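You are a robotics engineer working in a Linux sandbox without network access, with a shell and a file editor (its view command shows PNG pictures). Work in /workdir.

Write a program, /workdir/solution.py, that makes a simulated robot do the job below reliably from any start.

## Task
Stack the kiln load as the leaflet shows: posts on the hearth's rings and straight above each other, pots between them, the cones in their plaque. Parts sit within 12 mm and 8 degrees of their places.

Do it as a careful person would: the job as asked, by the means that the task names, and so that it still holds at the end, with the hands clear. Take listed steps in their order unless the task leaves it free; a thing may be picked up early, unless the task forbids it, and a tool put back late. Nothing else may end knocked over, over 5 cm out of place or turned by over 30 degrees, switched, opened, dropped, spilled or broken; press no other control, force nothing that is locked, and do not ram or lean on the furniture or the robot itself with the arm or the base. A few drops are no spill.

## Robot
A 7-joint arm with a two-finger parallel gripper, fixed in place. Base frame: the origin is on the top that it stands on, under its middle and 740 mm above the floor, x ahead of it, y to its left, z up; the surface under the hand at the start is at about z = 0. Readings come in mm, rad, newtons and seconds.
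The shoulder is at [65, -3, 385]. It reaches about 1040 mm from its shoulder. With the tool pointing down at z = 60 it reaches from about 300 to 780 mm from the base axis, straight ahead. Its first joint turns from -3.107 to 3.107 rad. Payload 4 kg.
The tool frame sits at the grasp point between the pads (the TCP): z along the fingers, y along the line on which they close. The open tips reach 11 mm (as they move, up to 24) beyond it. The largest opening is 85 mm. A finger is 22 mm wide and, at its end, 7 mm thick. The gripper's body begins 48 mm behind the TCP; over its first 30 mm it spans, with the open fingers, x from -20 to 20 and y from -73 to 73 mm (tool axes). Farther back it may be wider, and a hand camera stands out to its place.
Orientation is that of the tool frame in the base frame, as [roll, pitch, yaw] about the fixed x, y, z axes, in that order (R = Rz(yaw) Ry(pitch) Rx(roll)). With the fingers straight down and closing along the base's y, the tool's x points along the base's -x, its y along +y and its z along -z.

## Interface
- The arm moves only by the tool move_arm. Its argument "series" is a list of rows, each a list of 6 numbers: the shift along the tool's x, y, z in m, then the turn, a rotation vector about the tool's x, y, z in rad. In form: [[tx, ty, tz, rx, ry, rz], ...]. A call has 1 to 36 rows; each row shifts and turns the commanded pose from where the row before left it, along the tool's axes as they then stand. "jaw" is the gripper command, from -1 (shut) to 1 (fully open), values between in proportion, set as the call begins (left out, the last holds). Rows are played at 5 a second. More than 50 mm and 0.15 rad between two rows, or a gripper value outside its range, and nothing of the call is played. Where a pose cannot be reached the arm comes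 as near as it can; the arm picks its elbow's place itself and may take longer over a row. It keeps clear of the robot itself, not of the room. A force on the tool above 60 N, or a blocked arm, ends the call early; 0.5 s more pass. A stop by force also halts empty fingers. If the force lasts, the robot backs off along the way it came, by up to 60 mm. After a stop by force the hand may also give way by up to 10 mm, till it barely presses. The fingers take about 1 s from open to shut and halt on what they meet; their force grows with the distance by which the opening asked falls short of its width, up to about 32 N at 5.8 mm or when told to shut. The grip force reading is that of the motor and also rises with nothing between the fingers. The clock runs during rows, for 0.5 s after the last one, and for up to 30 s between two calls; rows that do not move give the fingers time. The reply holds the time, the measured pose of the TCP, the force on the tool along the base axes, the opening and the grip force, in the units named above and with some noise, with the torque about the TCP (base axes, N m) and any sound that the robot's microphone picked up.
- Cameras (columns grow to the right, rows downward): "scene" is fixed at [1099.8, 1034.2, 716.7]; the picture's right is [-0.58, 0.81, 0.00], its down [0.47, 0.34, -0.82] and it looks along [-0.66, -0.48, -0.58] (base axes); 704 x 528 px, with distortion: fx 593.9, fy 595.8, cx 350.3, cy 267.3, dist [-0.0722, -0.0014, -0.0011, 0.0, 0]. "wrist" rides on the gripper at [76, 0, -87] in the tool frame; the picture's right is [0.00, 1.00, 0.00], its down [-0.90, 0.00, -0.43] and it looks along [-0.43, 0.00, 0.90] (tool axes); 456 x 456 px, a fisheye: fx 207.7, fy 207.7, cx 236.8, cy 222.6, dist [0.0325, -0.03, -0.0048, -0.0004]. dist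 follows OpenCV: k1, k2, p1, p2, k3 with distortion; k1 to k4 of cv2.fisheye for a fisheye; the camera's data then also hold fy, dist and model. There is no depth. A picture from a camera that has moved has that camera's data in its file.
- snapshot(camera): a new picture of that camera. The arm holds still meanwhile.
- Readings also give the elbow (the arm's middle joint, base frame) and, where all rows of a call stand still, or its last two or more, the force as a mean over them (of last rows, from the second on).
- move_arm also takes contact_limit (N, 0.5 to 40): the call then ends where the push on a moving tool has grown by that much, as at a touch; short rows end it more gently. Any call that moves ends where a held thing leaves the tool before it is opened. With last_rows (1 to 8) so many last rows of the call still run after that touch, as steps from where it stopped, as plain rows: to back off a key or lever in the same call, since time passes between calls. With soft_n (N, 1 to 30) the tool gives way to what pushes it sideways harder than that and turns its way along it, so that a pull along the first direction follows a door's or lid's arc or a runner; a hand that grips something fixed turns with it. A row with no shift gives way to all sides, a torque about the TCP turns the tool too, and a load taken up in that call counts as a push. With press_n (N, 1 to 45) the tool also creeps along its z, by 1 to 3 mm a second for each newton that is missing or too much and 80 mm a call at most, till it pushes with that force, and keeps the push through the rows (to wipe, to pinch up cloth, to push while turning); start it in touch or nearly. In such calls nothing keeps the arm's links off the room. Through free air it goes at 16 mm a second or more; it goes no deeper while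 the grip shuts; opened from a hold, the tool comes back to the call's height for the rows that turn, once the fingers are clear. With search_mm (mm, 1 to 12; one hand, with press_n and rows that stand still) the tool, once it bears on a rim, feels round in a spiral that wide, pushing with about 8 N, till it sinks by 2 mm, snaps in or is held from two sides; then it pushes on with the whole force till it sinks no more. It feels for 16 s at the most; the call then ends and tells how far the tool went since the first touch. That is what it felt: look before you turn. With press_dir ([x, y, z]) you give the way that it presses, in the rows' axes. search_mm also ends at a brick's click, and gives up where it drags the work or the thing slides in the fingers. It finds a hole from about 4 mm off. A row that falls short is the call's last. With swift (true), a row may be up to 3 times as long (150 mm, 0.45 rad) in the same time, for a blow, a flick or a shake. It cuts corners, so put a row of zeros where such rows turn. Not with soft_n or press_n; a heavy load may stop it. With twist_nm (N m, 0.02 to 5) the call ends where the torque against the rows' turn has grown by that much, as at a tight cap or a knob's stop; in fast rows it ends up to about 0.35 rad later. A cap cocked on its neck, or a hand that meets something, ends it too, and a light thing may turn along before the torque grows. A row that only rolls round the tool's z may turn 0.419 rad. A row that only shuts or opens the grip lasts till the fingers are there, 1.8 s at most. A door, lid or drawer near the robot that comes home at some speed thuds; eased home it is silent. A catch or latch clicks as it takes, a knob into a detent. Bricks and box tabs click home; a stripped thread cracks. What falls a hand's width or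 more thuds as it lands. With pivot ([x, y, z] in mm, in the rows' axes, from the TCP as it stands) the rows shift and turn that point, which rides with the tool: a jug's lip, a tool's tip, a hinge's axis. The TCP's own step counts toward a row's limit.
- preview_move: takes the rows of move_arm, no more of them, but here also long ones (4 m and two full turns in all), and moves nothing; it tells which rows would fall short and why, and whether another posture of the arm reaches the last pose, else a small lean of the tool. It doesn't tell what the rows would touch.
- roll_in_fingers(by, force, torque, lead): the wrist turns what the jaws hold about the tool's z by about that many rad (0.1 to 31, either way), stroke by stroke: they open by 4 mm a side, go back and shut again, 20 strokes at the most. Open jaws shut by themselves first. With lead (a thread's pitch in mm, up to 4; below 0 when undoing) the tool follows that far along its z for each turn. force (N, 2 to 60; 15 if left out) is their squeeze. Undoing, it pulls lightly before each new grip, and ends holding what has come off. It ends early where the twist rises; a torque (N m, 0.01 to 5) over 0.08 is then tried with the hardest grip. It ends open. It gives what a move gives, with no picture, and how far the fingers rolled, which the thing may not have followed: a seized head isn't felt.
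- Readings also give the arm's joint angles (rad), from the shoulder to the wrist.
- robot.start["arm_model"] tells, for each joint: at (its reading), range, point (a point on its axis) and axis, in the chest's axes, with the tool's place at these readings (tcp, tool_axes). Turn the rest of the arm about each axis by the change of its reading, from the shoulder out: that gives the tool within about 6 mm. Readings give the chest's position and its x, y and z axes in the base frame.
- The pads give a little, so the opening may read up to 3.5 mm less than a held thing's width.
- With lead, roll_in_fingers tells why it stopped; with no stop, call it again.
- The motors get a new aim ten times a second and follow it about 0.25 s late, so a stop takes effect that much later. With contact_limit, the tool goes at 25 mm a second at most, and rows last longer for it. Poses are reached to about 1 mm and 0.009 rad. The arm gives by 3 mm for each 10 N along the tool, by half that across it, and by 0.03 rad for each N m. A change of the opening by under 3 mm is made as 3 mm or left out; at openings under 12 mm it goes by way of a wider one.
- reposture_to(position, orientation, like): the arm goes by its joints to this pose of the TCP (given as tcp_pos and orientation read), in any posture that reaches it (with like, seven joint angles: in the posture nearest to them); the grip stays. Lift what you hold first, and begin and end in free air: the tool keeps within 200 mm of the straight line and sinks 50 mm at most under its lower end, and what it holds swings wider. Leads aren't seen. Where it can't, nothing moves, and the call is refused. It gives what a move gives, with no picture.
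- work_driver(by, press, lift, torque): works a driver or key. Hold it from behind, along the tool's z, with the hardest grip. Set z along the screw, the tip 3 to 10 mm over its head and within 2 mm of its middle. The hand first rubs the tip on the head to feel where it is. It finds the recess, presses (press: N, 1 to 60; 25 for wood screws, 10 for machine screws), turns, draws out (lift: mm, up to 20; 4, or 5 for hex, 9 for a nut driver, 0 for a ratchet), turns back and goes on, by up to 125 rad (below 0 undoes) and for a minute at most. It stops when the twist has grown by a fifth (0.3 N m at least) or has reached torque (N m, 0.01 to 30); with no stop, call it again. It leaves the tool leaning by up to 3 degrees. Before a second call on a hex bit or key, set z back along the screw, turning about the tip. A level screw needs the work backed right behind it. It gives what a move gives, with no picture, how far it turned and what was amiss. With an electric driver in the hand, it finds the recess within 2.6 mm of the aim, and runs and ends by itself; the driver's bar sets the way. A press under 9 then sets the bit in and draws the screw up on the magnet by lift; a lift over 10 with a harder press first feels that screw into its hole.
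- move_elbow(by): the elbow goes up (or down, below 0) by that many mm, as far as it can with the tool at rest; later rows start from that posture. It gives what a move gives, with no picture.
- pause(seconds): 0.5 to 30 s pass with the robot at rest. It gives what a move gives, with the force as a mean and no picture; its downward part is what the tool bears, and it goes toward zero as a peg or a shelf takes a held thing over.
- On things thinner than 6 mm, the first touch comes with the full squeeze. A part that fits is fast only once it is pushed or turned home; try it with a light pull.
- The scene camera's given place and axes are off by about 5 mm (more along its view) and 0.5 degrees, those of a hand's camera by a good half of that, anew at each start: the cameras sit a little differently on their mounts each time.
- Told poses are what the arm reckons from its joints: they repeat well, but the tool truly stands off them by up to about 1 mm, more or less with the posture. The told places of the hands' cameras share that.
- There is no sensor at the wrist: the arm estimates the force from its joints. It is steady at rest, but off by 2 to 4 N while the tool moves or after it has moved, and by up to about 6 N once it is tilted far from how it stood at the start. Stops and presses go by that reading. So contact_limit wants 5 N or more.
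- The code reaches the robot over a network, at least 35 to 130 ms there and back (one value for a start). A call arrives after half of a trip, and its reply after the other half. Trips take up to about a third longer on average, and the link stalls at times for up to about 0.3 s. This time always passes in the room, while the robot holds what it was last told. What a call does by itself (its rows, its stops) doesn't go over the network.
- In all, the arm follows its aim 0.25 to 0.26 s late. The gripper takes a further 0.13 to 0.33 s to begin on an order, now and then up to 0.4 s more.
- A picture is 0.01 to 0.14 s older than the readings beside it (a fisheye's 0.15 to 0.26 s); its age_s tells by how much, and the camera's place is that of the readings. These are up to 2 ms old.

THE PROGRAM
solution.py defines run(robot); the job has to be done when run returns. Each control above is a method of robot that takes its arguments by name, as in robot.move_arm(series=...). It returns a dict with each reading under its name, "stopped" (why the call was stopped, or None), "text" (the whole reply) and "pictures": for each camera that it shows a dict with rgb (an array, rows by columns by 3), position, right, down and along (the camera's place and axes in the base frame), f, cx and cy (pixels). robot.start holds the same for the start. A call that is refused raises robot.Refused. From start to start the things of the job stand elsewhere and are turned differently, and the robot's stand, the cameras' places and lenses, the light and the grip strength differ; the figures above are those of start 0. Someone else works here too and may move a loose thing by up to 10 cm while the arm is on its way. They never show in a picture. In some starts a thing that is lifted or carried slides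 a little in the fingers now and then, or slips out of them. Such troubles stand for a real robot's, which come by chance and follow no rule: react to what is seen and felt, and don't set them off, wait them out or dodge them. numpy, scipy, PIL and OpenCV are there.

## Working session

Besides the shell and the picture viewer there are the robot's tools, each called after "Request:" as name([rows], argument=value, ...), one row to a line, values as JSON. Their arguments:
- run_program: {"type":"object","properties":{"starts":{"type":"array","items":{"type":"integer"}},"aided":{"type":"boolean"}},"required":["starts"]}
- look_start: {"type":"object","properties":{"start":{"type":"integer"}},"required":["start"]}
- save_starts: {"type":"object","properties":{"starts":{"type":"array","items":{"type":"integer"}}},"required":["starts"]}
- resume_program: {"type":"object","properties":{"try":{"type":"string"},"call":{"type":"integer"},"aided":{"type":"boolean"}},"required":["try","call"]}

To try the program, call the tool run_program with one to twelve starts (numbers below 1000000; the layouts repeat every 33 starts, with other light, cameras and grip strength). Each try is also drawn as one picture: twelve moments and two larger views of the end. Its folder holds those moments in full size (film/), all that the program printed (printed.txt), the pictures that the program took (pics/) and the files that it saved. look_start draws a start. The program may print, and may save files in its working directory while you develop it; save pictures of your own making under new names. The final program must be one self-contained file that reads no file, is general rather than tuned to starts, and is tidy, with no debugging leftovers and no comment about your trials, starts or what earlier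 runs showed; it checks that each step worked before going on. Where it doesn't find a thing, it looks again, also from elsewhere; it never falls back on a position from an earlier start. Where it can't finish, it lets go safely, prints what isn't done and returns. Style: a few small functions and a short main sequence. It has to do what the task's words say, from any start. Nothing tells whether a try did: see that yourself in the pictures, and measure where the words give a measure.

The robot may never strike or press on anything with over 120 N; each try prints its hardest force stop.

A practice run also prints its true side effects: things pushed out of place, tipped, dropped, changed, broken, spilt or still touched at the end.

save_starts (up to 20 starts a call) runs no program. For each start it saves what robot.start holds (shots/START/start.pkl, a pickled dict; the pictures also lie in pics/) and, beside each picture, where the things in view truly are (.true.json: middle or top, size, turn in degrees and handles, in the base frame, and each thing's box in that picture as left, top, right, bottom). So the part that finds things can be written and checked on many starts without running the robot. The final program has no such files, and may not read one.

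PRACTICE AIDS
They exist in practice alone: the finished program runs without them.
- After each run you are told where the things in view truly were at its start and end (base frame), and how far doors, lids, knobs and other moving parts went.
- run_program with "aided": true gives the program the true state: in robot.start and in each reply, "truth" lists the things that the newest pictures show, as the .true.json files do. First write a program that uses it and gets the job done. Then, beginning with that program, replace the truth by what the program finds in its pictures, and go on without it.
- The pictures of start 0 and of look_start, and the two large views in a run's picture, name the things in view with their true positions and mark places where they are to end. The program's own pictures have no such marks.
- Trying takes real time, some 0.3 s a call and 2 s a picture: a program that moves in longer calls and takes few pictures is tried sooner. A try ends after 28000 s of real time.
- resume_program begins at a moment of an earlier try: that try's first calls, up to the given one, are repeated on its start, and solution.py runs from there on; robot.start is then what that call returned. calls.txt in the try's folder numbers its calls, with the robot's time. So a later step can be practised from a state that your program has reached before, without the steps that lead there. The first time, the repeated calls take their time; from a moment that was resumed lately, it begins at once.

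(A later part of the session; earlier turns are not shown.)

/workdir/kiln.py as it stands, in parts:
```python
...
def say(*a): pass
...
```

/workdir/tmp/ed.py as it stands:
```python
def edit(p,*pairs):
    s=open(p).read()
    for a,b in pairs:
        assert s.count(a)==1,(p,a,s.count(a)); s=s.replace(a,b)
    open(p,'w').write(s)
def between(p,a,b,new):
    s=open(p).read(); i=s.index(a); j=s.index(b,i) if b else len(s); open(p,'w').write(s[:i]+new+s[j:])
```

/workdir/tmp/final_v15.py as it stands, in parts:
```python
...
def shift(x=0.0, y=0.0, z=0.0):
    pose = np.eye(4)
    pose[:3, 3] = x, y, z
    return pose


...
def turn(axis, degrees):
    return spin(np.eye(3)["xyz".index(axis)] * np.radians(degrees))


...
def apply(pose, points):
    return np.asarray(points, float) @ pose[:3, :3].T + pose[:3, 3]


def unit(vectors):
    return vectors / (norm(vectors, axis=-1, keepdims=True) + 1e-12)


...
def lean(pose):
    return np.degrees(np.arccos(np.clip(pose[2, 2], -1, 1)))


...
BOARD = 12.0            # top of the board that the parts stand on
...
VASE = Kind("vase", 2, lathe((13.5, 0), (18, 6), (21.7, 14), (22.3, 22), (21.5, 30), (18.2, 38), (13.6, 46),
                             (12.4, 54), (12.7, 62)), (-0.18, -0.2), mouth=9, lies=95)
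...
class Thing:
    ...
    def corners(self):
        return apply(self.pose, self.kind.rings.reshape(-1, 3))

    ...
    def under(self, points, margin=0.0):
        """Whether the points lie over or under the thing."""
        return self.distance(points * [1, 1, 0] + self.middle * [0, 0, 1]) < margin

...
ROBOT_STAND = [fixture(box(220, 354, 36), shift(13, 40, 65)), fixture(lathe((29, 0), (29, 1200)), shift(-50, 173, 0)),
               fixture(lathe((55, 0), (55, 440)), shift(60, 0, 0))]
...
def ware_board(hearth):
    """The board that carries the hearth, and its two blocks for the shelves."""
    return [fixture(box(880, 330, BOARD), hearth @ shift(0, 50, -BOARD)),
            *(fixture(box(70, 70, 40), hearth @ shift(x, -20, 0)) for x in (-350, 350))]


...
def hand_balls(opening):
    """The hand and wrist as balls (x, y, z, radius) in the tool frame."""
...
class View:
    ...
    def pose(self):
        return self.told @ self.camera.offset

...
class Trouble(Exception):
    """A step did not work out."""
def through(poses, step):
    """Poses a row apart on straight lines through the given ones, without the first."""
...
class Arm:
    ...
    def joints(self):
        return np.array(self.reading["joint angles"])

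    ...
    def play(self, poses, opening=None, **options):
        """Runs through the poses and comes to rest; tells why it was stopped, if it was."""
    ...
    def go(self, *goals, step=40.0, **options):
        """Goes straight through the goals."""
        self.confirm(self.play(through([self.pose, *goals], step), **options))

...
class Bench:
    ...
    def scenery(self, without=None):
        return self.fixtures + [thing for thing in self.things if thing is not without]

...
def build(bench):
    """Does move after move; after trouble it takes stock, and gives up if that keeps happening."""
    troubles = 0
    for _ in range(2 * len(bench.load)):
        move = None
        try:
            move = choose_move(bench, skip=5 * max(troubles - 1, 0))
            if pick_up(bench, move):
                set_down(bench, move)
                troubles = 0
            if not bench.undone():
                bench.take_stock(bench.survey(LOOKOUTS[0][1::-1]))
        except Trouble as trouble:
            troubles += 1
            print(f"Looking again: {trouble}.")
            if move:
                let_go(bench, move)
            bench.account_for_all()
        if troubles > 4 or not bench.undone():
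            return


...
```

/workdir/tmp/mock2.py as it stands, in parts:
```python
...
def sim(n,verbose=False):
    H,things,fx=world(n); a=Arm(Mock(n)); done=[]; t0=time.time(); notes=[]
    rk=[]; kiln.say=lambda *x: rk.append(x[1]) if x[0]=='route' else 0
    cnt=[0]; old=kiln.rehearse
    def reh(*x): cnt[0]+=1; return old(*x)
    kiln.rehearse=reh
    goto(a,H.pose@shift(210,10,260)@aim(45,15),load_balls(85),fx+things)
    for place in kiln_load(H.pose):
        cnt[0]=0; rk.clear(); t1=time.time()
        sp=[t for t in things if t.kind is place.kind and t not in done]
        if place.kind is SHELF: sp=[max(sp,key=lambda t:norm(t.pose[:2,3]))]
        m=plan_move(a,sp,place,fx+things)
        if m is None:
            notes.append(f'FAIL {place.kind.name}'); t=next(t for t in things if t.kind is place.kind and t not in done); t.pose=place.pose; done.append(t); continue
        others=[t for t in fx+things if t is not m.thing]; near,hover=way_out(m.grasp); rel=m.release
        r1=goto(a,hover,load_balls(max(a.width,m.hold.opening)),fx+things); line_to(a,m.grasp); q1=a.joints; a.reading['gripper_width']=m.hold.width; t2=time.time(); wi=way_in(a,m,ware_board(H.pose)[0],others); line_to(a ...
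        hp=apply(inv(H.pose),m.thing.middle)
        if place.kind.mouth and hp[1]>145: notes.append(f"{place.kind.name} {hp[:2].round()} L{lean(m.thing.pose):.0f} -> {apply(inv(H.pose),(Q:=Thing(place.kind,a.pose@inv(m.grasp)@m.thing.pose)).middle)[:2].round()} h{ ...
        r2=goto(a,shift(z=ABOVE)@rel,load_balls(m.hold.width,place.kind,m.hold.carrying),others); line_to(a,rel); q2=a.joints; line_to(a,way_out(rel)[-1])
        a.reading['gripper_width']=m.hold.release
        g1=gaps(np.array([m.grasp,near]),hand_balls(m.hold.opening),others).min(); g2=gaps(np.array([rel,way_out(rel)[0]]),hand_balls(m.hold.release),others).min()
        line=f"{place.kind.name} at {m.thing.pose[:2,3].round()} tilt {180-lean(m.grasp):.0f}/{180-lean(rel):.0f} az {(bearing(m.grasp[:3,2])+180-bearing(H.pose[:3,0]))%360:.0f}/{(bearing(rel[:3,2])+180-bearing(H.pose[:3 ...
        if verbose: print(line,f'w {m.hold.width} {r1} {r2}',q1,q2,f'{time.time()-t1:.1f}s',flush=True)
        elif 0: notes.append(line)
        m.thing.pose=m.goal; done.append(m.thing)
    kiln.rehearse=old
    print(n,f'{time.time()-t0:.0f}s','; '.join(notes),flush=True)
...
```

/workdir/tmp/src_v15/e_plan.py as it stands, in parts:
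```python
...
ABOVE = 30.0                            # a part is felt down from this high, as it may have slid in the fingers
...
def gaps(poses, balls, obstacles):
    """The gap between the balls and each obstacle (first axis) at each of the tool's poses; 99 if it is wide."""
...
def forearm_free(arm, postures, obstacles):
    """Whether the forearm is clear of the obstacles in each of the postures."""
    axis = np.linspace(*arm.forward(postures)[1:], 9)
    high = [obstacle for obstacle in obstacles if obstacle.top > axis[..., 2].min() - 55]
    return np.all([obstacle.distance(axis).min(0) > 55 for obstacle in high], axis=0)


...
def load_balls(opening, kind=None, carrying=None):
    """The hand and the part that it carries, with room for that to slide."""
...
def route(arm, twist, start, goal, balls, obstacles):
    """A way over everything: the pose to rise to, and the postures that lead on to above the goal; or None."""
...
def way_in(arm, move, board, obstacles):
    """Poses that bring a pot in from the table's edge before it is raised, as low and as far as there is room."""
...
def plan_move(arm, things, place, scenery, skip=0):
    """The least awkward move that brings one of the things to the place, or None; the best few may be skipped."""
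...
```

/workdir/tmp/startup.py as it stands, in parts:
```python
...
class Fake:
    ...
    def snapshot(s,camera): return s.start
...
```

```bash
cd /workdir && cp tmp/final_v15.py solution.py && export OMP_NUM_THREADS=1 PYTHONPATH=$PYTHONPATH:/workdir && cat > tmp/e16.py <<'EOF'
from ed import *
between('src/e_plan.py','def way_in(','def plan_move(','''def way_in(arm, move, board, obstacles):
    """Poses that bring a pot in from the table's edge before it is raised, as low and as far as there is room."""
    thing, (along, outward, _) = move.thing, apply(inv(board.pose), move.thing.middle)
    if outward < 95 or not thing.kind.mouth:
        return []
    balls = load_balls(arm.width, thing.kind, move.hold.carrying)
    asides = sorted(range(-120, 121, 40), key=lambda aside: abs(along + aside))
    for rise, inward, aside in product((15, 28, 43), (200, 150, 100, 70, 45), asides):
        start = shift(z=BOARD + rise - thing.corners[:, 2].min()) @ move.grasp
        step = board.pose[:3, :3] @ (aside, -inward, 0)
        goal = shift(*step) @ start
        poses = np.array(through([start, goal, shift(z=150) @ goal], 10))
        postures = arm.postures(poses, arm.joints[4])
        slack = arm.slack(postures) * forearm_free(arm, postures, obstacles)
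        if (board.under(thing.middle + step, -5) and slack.min() > 0.1 and gaps(poses, balls, obstacles).min() > 4.5
                and route(arm, arm.joints[4], goal, shift(z=ABOVE) @ move.release, balls, obstacles)):
            return [shift(z=3) @ move.grasp, start, goal]
    return []


''')
EOF
python tmp/e16.py && ./build.sh && cp tmp/final_v15.py solution.py
python - <<'EOF'
from ed import *
edit('tmp/mock2.py',('''wi=way_in(a,m,ware_board(H.pose)[0],others);''','''wi=way_in(a,m,ware_board(H.pose)[0],others); t2=time.time()-t2;'''),
('''(f" T{180-lean(m.grasp):.0f}/{180-lean(a.pose):.0f} g{gaps(np.array(through([m.grasp]+wi[:2],3)),hand_balls(m.hold.width),others).min():.0f}" if wi and lean(m.thing.pose)>6 else ""))''','''(f" g{gaps(np.array(through(wi[1:]+[shift(z=150)@wi[-1]],5)),hand_balls(m.hold.width),others).min():.0f} {t2:.1f}s" if wi else f" none {t2:.1f}s"))'''))
EOF
(timeout 570 python tmp/mock2.py 0 2 3 4 5 6 7 8 9 10 11 12 13 14 15 16 17 > tmp/m_a.txt 2>&1 &) ; timeout 560 python tmp/mock2.py 18 19 20 21 22 23 24 25 26 27 28 29 30 31 32 34 > tmp/m_b.txt 2>&1; sleep 40; cat tmp/m_a.txt tmp/m_b.txt | sed 's/\. / /g; s/\.\]/]/g; s/ L0//g; s/  */ /g'
```

```text
0 14s dish [-368 201] -> [-368 201] h25 none 0.5s; vase [160 191] -> [160 -9] h15 g5 0.1s; vase [256 174] -> [216 -26] h15 g42 0.1s
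2 12s dish [-33 189] -> [-33 144] h15 g13 0.3s; dish [-318 228] L33 -> [-318 183] h15 g20 0.3s; vase [ 64 170] -> [184 100] h15 g17 0.3s; vase [215 172] -> [255 -28] h15 g12 0.2s
3 14s dish [-68 190] -> [ 12 145] h15 g17 0.3s; vase [219 200] -> [219 0] h15 g9 0.1s; vase [375 161] -> [255 11] h15 g5 0.2s
4 12s dish [-72 187] -> [ 8 142] h15 g12 0.3s; vase [185 197] -> [185 -3] h15 g25 0.1s
5 12s vase [ 81 193] -> [201 123] h15 g23 0.3s; vase [231 195] -> [191 -5] h15 g15 0.1s
6 12s dish [ 24 193] -> [144 93] h15 g7 0.3s; vase [201 167] -> [161 -33] h15 g6 0.1s; vase [373 199] -> [373 99] h15 g36 0.1s
7 12s vase [122 187] -> [202 -13] h15 g10 0.1s; vase [205 191] -> [205 -9] h15 g9 0.1s
8 14s dish [-48 181] -> [-88 136] h15 g19 0.5s; vase [113 175] -> [233 75] h15 g10 0.3s; vase [235 162] -> [235 -38] h15 g7 0.1s
9 12s dish [-60 196] -> [-20 151] h15 g20 0.3s; vase [ 55 171] -> [175 71] h15 g7 0.3s; vase [195 211] -> [235 11] h15 g28 0.2s
10 21s dish [-19 189] -> [-59 144] h15 g17 0.5s; vase [ 99 179] -> [219 -21] h15 g16 0.1s; vase [244 159] -> [164 -41] h15 g6 0.1s
11 12s dish [-261 210] -> [-221 140] h28 g15 0.6s; vase [243 195] -> [163 -5] h15 g6 0.1s
12 13s dish [-61 185] -> [-61 140] h15 g21 0.3s; dish [-266 204] -> [-186 134] h43 g19 0.9s; vase [177 169] -> [257 19] h15 g17 0.2s; vase [385 202] -> [305 52] h15 g30 0.1s
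13 12s vase [206 183] -> [246 -17] h15 g30 0.1s; vase [356 209] -> [236 9] h15 g40 0.1s
14 12s vase [234 168] -> [234 -32] h15 g6 0.1s; vase [348 160] -> [228 -40] h15 g30 0.1s
15 14s dish [-391 191] -> [-391 191] h25 none 0.5s; vase [208 187] -> [168 -13] h15 g13 0.1s; vase [348 170] -> [268 20] h15 g25 0.2s
16 12s dish [-329 209] -> [-209 164] h43 g10 0.6s; vase [ 82 184] -> [202 114] h15 g15 0.3s; vase [215 183] -> [175 -17] h15 g6 0.1s
17 12s dish [-259 205] -> [-139 55] h43 g6 0.6s; vase [ 78 206] -> [198 56] h15 g11 0.2s; vase [271 197] -> [231 -3] h15 g36 0.1s
18 14s dish [-376 229] L30 -> [-256 184] h15 g16 0.2s; vase [223 178] -> [183 -22] h15 g15 0.1s; vase [388 165] -> [428 15] h15 g27 0.1s
19 18s dish [-342 213] -> [-342 213] h25 none 0.9s; vase [217 199] -> [217 -1] h15 g21 0.1s; vase [288 167] -> [168 -33] h15 g7 0.1s
20 12s dish [-312 206] -> [-192 106] h43 g24 0.6s; vase [142 202] -> [182 2] h15 g15 0.1s; vase [262 212] -> [262 12] h15 g22 0.2s
21 13s dish [-349 192] -> [-349 192] h25 none 0.8s; vase [204 177] -> [244 -23] h15 g25 0.2s
22 13s dish [-36 196] -> [ 84 126] h15 g24 0.3s; dish [-120 229] L30 -> [ 0 184] h15 g14 0.3s; vase [238 190] -> [198 -10] h15 g23 0.1s; vase [301 183] -> [181 -17] h15 g10 0.1s
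23 12s dish [ -2 184] -> [-42 139] h15 g14 0.3s; vase [218 193] -> [178 -7] h15 g7 0.1s; vase [324 185] -> [204 -15] h15 g17 0.1s
24 12s dish [-52 198] -> [-12 153] h15 g23 0.3s; dish [-324 228] L31 -> [-324 183] h15 g27 0.3s; vase [285 191] -> [205 -9] h15 g29 0.1s; vase [380 185] -> [380 85] h15 g43 0.1s
25 12s dish [-310 227] L38 -> [-350 182] h15 g26 0.3s; vase [ 60 205] -> [-60 135] h15 g5 0.3s; vase [363 175] -> [243 -25] h15 g27 0.1s
26 11s vase [220 190] -> [220 -10] h15 g24 0.1s; vase [386 213] -> [426 13] h15 g27 0.1s
27 13s dish [ 22 175] -> [142 105] h15 g23 0.3s; vase [135 203] -> [215 3] h15 g20 0.1s; vase [323 195] -> [203 -5] h15 g14 0.1s
28 14s dish [-288 198] -> [-168 128] h43 g28 0.7s; vase [-15 213] -> [-55 143] h15 g19 0.3s; vase [212 181] -> [212 -19] h15 g6 0.1s
29 11s vase [246 213] -> [206 13] h15 g41 0.1s; vase [388 150] -> [268 50] h15 g20 0.2s
30 11s dish [-57 200] -> [-17 130] h15 g6 0.2s; vase [301 197] -> [221 -3] h15 g32 0.1s
31 13s dish [ -3 175] -> [117 105] h15 g11 0.3s; vase [229 158] -> [149 -42] h15 g6 0.1s; vase [357 197] -> [277 47] h15 g25 0.2s
32 12s dish [-46 228] L32 -> [ 34 158] h15 g7 0.3s; vase [ 92 197] -> [172 -3] h15 g10 0.2s
34 13s dish [-35 195] -> [ 85 125] h15 g23 0.3s; dish [-323 226] L38 -> [-363 181] h15 g17 0.3s; vase [193 183] -> [273 -17] h15 g14 0.1s; vase [268 203] -> [188 3] h15 g9 0.1s
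```

```bash
cd /workdir && export OMP_NUM_THREADS=1 PYTHONPATH=$PYTHONPATH:/workdir && python - <<'EOF'
from ed import *
edit('src/e_plan.py',('''        if (board.under(thing.middle + step, -5) and slack.min() > 0.1 and gaps(poses, balls, obstacles).min() > 4.5
''','''        room = gaps(poses, balls, [obstacle for obstacle in obstacles if obstacle is not board])
        if (board.under(thing.middle + step, -5) and slack.min() > 0.1 and (room >= room[:, :1].clip(max=12)).all()
'''))
edit('tmp/mock2.py',('''wi=way_in(a,m,ware_board(H.pose)[0],others);''','''wi=way_in(a,m,fx[len(ROBOT_STAND)+2],others);'''))
EOF
./build.sh && cp tmp/final_v15.py solution.py
(timeout 570 python tmp/mock2.py 0 2 3 4 5 6 7 8 9 10 11 12 13 14 15 16 17 > tmp/m_a.txt 2>&1 &) ; timeout 560 python tmp/mock2.py 18 19 20 21 22 23 24 25 26 27 28 29 30 31 32 34 > tmp/m_b.txt 2>&1; sleep 30; cat tmp/m_a.txt tmp/m_b.txt | sed 's/\. / /g; s/\.\]/]/g; s/ L0//g; s/  */ /g; s/ [0-9]\.[0-9]s//g; s/ h15//g'; cat src/rec.py
```

```text
0 12s dish [-368 201] -> [-368 201] h25 none; vase [160 191] -> [200 -9] g30; vase [256 174] -> [216 -26] g42
2 11s dish [-33 189] -> [-33 144] g13; dish [-318 228] L33 -> [-358 183] h28 g22; vase [ 64 170] -> [184 100] g17; vase [215 172] -> [255 22] g18
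3 12s dish [-68 190] -> [ 12 145] g17; vase [219 200] -> [259 0] g46; vase [375 161] -> [255 61] g18
4 11s dish [-72 187] -> [ 8 142] g12; vase [185 197] -> [185 -3] g25
5 17s vase [ 81 193] -> [201 123] g23; vase [231 195] -> [191 -5] g15
6 12s dish [ 24 193] -> [104 148] g22; vase [201 167] -> [201 -33] g34; vase [373 199] -> [373 99] g36
7 12s vase [122 187] -> [242 -13] g22; vase [205 191] -> [245 -9] g34
8 14s dish [-48 181] -> [-88 136] g19; vase [113 175] -> [233 75] h28 g16; vase [235 162] -> [275 62] g40
9 18s dish [-60 196] -> [-20 151] g20; vase [ 55 171] -> [175 101] g16; vase [195 211] -> [235 11] g28
10 16s dish [-19 189] -> [-59 144] g17; vase [ 99 179] -> [219 -21] g16; vase [244 159] -> [204 -41] g39
11 11s dish [-261 210] -> [-181 140] h43 g21; vase [243 195] -> [203 -5] g41
12 13s dish [-61 185] -> [-61 140] g21; dish [-266 204] -> [-186 134] h43 g19; vase [177 169] -> [257 19] g17; vase [385 202] -> [425 52] g27
13 12s vase [206 183] -> [246 -17] g30; vase [356 209] -> [236 9] g40
14 18s vase [234 168] -> [274 68] g43; vase [348 160] -> [228 10] g39
15 13s dish [-391 191] -> [-391 191] h25 none; vase [208 187] -> [168 -13] g13; vase [348 170] -> [228 70] g18
16 15s dish [-329 209] -> [-329 209] h25 none; vase [ 82 184] -> [202 114] g15; vase [215 183] -> [215 -17] g41
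18 11s dish [-376 229] L30 -> [-416 184] g27; vase [223 178] -> [183 -22] g15; vase [388 165] -> [348 65] g25
19 11s dish [-342 213] -> [-342 213] h25 none; vase [217 199] -> [217 -1] g21; vase [288 167] -> [208 -33] g41
20 12s dish [-312 206] -> [-192 136] h43 g31; vase [142 202] -> [182 2] g15; vase [262 212] -> [262 12] g22
21 12s dish [-349 192] -> [-349 192] h25 none; vase [204 177] -> [244 -23] g25
22 13s dish [-36 196] -> [ 4 151] g19; dish [-120 229] L30 -> [ 0 184] h28 g20; vase [238 190] -> [198 -10] g23; vase [301 183] -> [221 -17] g47
23 15s dish [ -2 184] -> [-42 139] g14; vase [218 193] -> [218 -7] g44; vase [324 185] -> [204 -15] g17
24 17s dish [-52 198] -> [-12 153] g23; dish [-324 228] L31 -> [-324 183] g27; vase [285 191] -> [205 -9] g29; vase [380 185] -> [380 85] g43
25 12s dish [-310 227] L38 -> [-430 182] h28 g39; vase [ 60 205] -> [180 135] g22; vase [363 175] -> [243 25] g31
26 11s vase [220 190] -> [220 -10] g24; vase [386 213] -> [306 63] g36
27 13s dish [ 22 175] -> [142 105] g23; vase [135 203] -> [215 3] g20; vase [323 195] -> [203 -5] g14
28 13s dish [-288 198] -> [-168 153] h43 g30; vase [-15 213] -> [-55 143] g19; vase [212 181] -> [252 -19] g34
29 11s vase [246 213] -> [206 13] g41; vase [388 150] -> [268 50] g20
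30 10s dish [-57 200] -> [-17 155] g23; vase [301 197] -> [221 -3] g32
31 13s dish [ -3 175] -> [ 77 130] g24; vase [229 158] -> [189 -42] g38; vase [357 197] -> [237 97] g24
32 11s dish [-46 228] L32 -> [-46 158] g15; vase [ 92 197] -> [212 -3] g28
34 13s dish [-35 195] -> [ 85 125] g23; dish [-323 226] L38 -> [-203 156] h43 g26; vase [193 183] -> [273 83] g38; vase [268 203] -> [228 3] g48


# ---- development recorder
import pickle as _pk, time as _time
_LOG = open('log.txt', 'w')
def say(*a): print(*a, file=_LOG, flush=True)
class Recorder:
    def __init__(s, robot):
        s.robot, s.start, s.Refused, s.file = robot, robot.start, robot.Refused, open('calls.pkl', 'wb')
        s.count = -1
        s.keep('start', {}, robot.start)
    def keep(s, name, kw, r):
        s.count += 1
        _pk.dump((name, kw, {**r, 'pictures': {c: {k: v for k, v in p.items() if k != 'rgb'} for c, p in r.get('pictures', {}).items()}}), s.file); s.file.flush()
    def __getattr__(s, name):
        def call(**kw):
            r = getattr(s.robot, name)(**kw); s.keep(name, kw, r); return r
        return call

KEYS = {0: 1099.8, 2: 771.2, 3: 475.3, 4: 651.5, 5: 905.9, 6: 828.0, 7: 463.7, 8: 329.6, 9: 666.7, 10: 394.0, 11: 486.2, 12: 559.9, 13: 440.2, 14: 93.0, 15: 823.4, 16: 322.5, 17: 475.7, 18: 747.1, 19: 708.4, 20: 108.9, 21: 422.6, 22: 267.7, 23: 779.5, 24: 408.5, 25: 1069.0, 26: 545.3, 27: 95.4, 28: 263.3, 29: 551.8, 30: 436.1, 31: -80.3, 32: 587.8, 34: 479.2}
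SCHEDULE = {}
_seen = {}
def DROP(bench, move, when):
    n = {v: k for k, v in KEYS.items()}.get(round(float(bench.robot.start['pictures']['scene']['position'][0]), 1))
    key = move.thing.kind.name, when
    _seen[key] = _seen.get(key, 0) + 1
    how = SCHEDULE.get(n, {}).get((*key, _seen[key]))
    if not how: return
    arm = bench.arm; say('DROP', n, key, how)
    if 'off' in how: move.release = shift(*how['off']) @ move.release; return
    if 'down' in how: arm.go(shift(z=how['down']) @ move.release)
    arm.go(shift(*how.get('by', (0, 0, 0))) @ arm.pose)
    arm.go(arm.pose @ turn('y', how.get('tilt', 0)), step=20)
    arm.go(opening=move.hold.opening); arm.go(shift(z=60) @ arm.pose); arm.go(opening=0)
_run = run
def run(robot):
    try: _run(robot)
    except Exception:
        import traceback; say(traceback.format_exc()); print('CRASH')

_state = {}
_init, _play, _pick = Bench.__init__, Arm.play, pick_up
def _init2(s, robot): _init(s, robot); _state['bench'] = s
def pick_up(bench, move): _state['move'] = move; return _pick(bench, move)
def _play2(s, poses, opening=None, **k):
    b, m = _state['bench'], _state.get('move')
    obs = b.scenery(m.thing if m else None)
    g = gaps(np.array([s.pose] + poses), hand_balls(s.width if not opening else opening), obs).min(1)
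    if g.min() < 2: say('   GAP', round(g.min(), 1), obs[g.argmin()].kind.name, 'with', m and m.thing.kind.name, 'call', b.robot.count + 1)
    return _play(s, poses, opening, **k)
Bench.__init__, Arm.play = _init2, _play2
```

```bash
cd /workdir && export OMP_NUM_THREADS=1 PYTHONPATH=$PYTHONPATH:/workdir && python - <<'EOF'
from ed import *
edit('src/e_plan.py',('clip(max=12)','clip(max=8)'))
EOF
./build.sh && cp tmp/final_v15.py solution.py
(timeout 570 python tmp/mock2.py 2 11 12 16 17 18 > tmp/m_a.txt 2>&1 &) ; timeout 560 python tmp/mock2.py 20 22 24 25 28 32 34 > tmp/m_b.txt 2>&1; sleep 5; cat tmp/m_a.txt tmp/m_b.txt | sed 's/\. / /g; s/\.\]/]/g; s/ L0//g; s/  */ /g; s/ [0-9]\.[0-9]s//g; s/ h15//g'
cat > tmp/rec_vase.py <<'EOF'


_set_down, _drops = set_down, [0]
def _vases(bench):
    ts = bench.robot.snapshot(camera='scene').get('truth', [])
    return [(apply(inv(bench.hearth.pose), t['centre']), t['tilt']) for t in ts if 'vase' in t['name']]
def set_down(bench, move):
    arm, thing = bench.arm, move.thing
    if thing.kind is not VASE or move.goal[2, 3] < 150 or _drops[0] >= 4: return _set_down(bench, move)
    _drops[0] += 1
    before = _vases(bench)
    way = route(arm, arm.joints[4], arm.pose, shift(z=ABOVE) @ move.release, load_balls(arm.width, VASE, inv(thing.pose) @ arm.pose), bench.scenery(thing))
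    arm.go(shift(z=max(0, 235 - way[0][2, 3])) @ way[0])
    at = apply(inv(bench.hearth.pose), (arm.pose @ inv(move.hold.carrying))[:3, 3])
    d = unit((move.release - arm.pose)[:3, 3] * [1, 1, 0])
    arm.play(through([arm.pose, shift(*d * 50) @ arm.pose @ turn('y', 12 * (-1) ** _drops[0])], 18), opening=move.hold.opening)
    arm.play([arm.pose] * 20); arm.play([], opening=0)
    here = apply(inv(bench.hearth.pose), thing.middle)
    others = sorted(before, key=lambda p: norm(p[0][:2] - here[:2]))[1:]
    after = [(p.round().tolist(), t) for p, t in _vases(bench) if all(norm(p - o) > 3 for o, _ in others)]
    say('VDROP', at.round().tolist(), '->', after)
    raise Trouble('staged drop')
EOF
./build.sh && cat tmp/rec_vase.py >> solution.py && sed -i 's/if troubles > 4 or/if troubles > 7 or/; s/skip=5 \* max(troubles - 1, 0)/skip=5 * max(troubles - 4, 0)/' solution.py && grep -n 'troubles' solution.py
```

```text
2 12s dish [-33 189] -> [-33 144] g13; dish [-318 228] L33 -> [-358 183] g20; vase [ 64 170] -> [184 100] g17; vase [215 172] -> [255 -28] g12
11 13s dish [-261 210] -> [-181 140] h43 g21; vase [243 195] -> [203 -5] g41
12 13s dish [-61 185] -> [-61 140] g21; dish [-266 204] -> [-186 134] h43 g19; vase [177 169] -> [257 19] g17; vase [385 202] -> [425 52] g27
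16 13s dish [-329 209] -> [-209 164] h43 g10; vase [ 82 184] -> [202 114] g15; vase [215 183] -> [215 -17] g41
17 13s dish [-259 205] -> [-139 105] h43 g10; vase [ 78 206] -> [198 56] g11; vase [271 197] -> [231 -3] g36
18 11s dish [-376 229] L30 -> [-296 184] g23; vase [223 178] -> [183 -22] g15; vase [388 165] -> [348 65] g25
20 13s dish [-312 206] -> [-192 136] h43 g31; vase [142 202] -> [182 2] g15; vase [262 212] -> [262 12] g22
22 14s dish [-36 196] -> [ 84 126] g24; dish [-120 229] L30 -> [ 0 184] g14; vase [238 190] -> [198 -10] g23; vase [301 183] -> [181 -17] g10
24 13s dish [-52 198] -> [-12 153] g23; dish [-324 228] L31 -> [-324 183] g27; vase [285 191] -> [205 -9] g29; vase [380 185] -> [380 85] g43
25 12s dish [-310 227] L38 -> [-430 182] g26; vase [ 60 205] -> [180 135] g22; vase [363 175] -> [243 25] g31
28 14s dish [-288 198] -> [-168 153] h43 g30; vase [-15 213] -> [-55 143] g19; vase [212 181] -> [252 -19] g34
32 12s dish [-46 228] L32 -> [-46 158] g15; vase [ 92 197] -> [172 -3] g10
34 13s dish [-35 195] -> [ 85 125] g23; dish [-323 226] L38 -> [-243 181] h28 g23; vase [193 183] -> [273 -17] g14; vase [268 203] -> [188 3] g9
1231:    troubles = 0
1235:            move = choose_move(bench, skip=5 * max(troubles - 4, 0))
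1239:                troubles = 0
1243:            troubles += 1
1249:        if troubles > 7 or not bench.undone():
```

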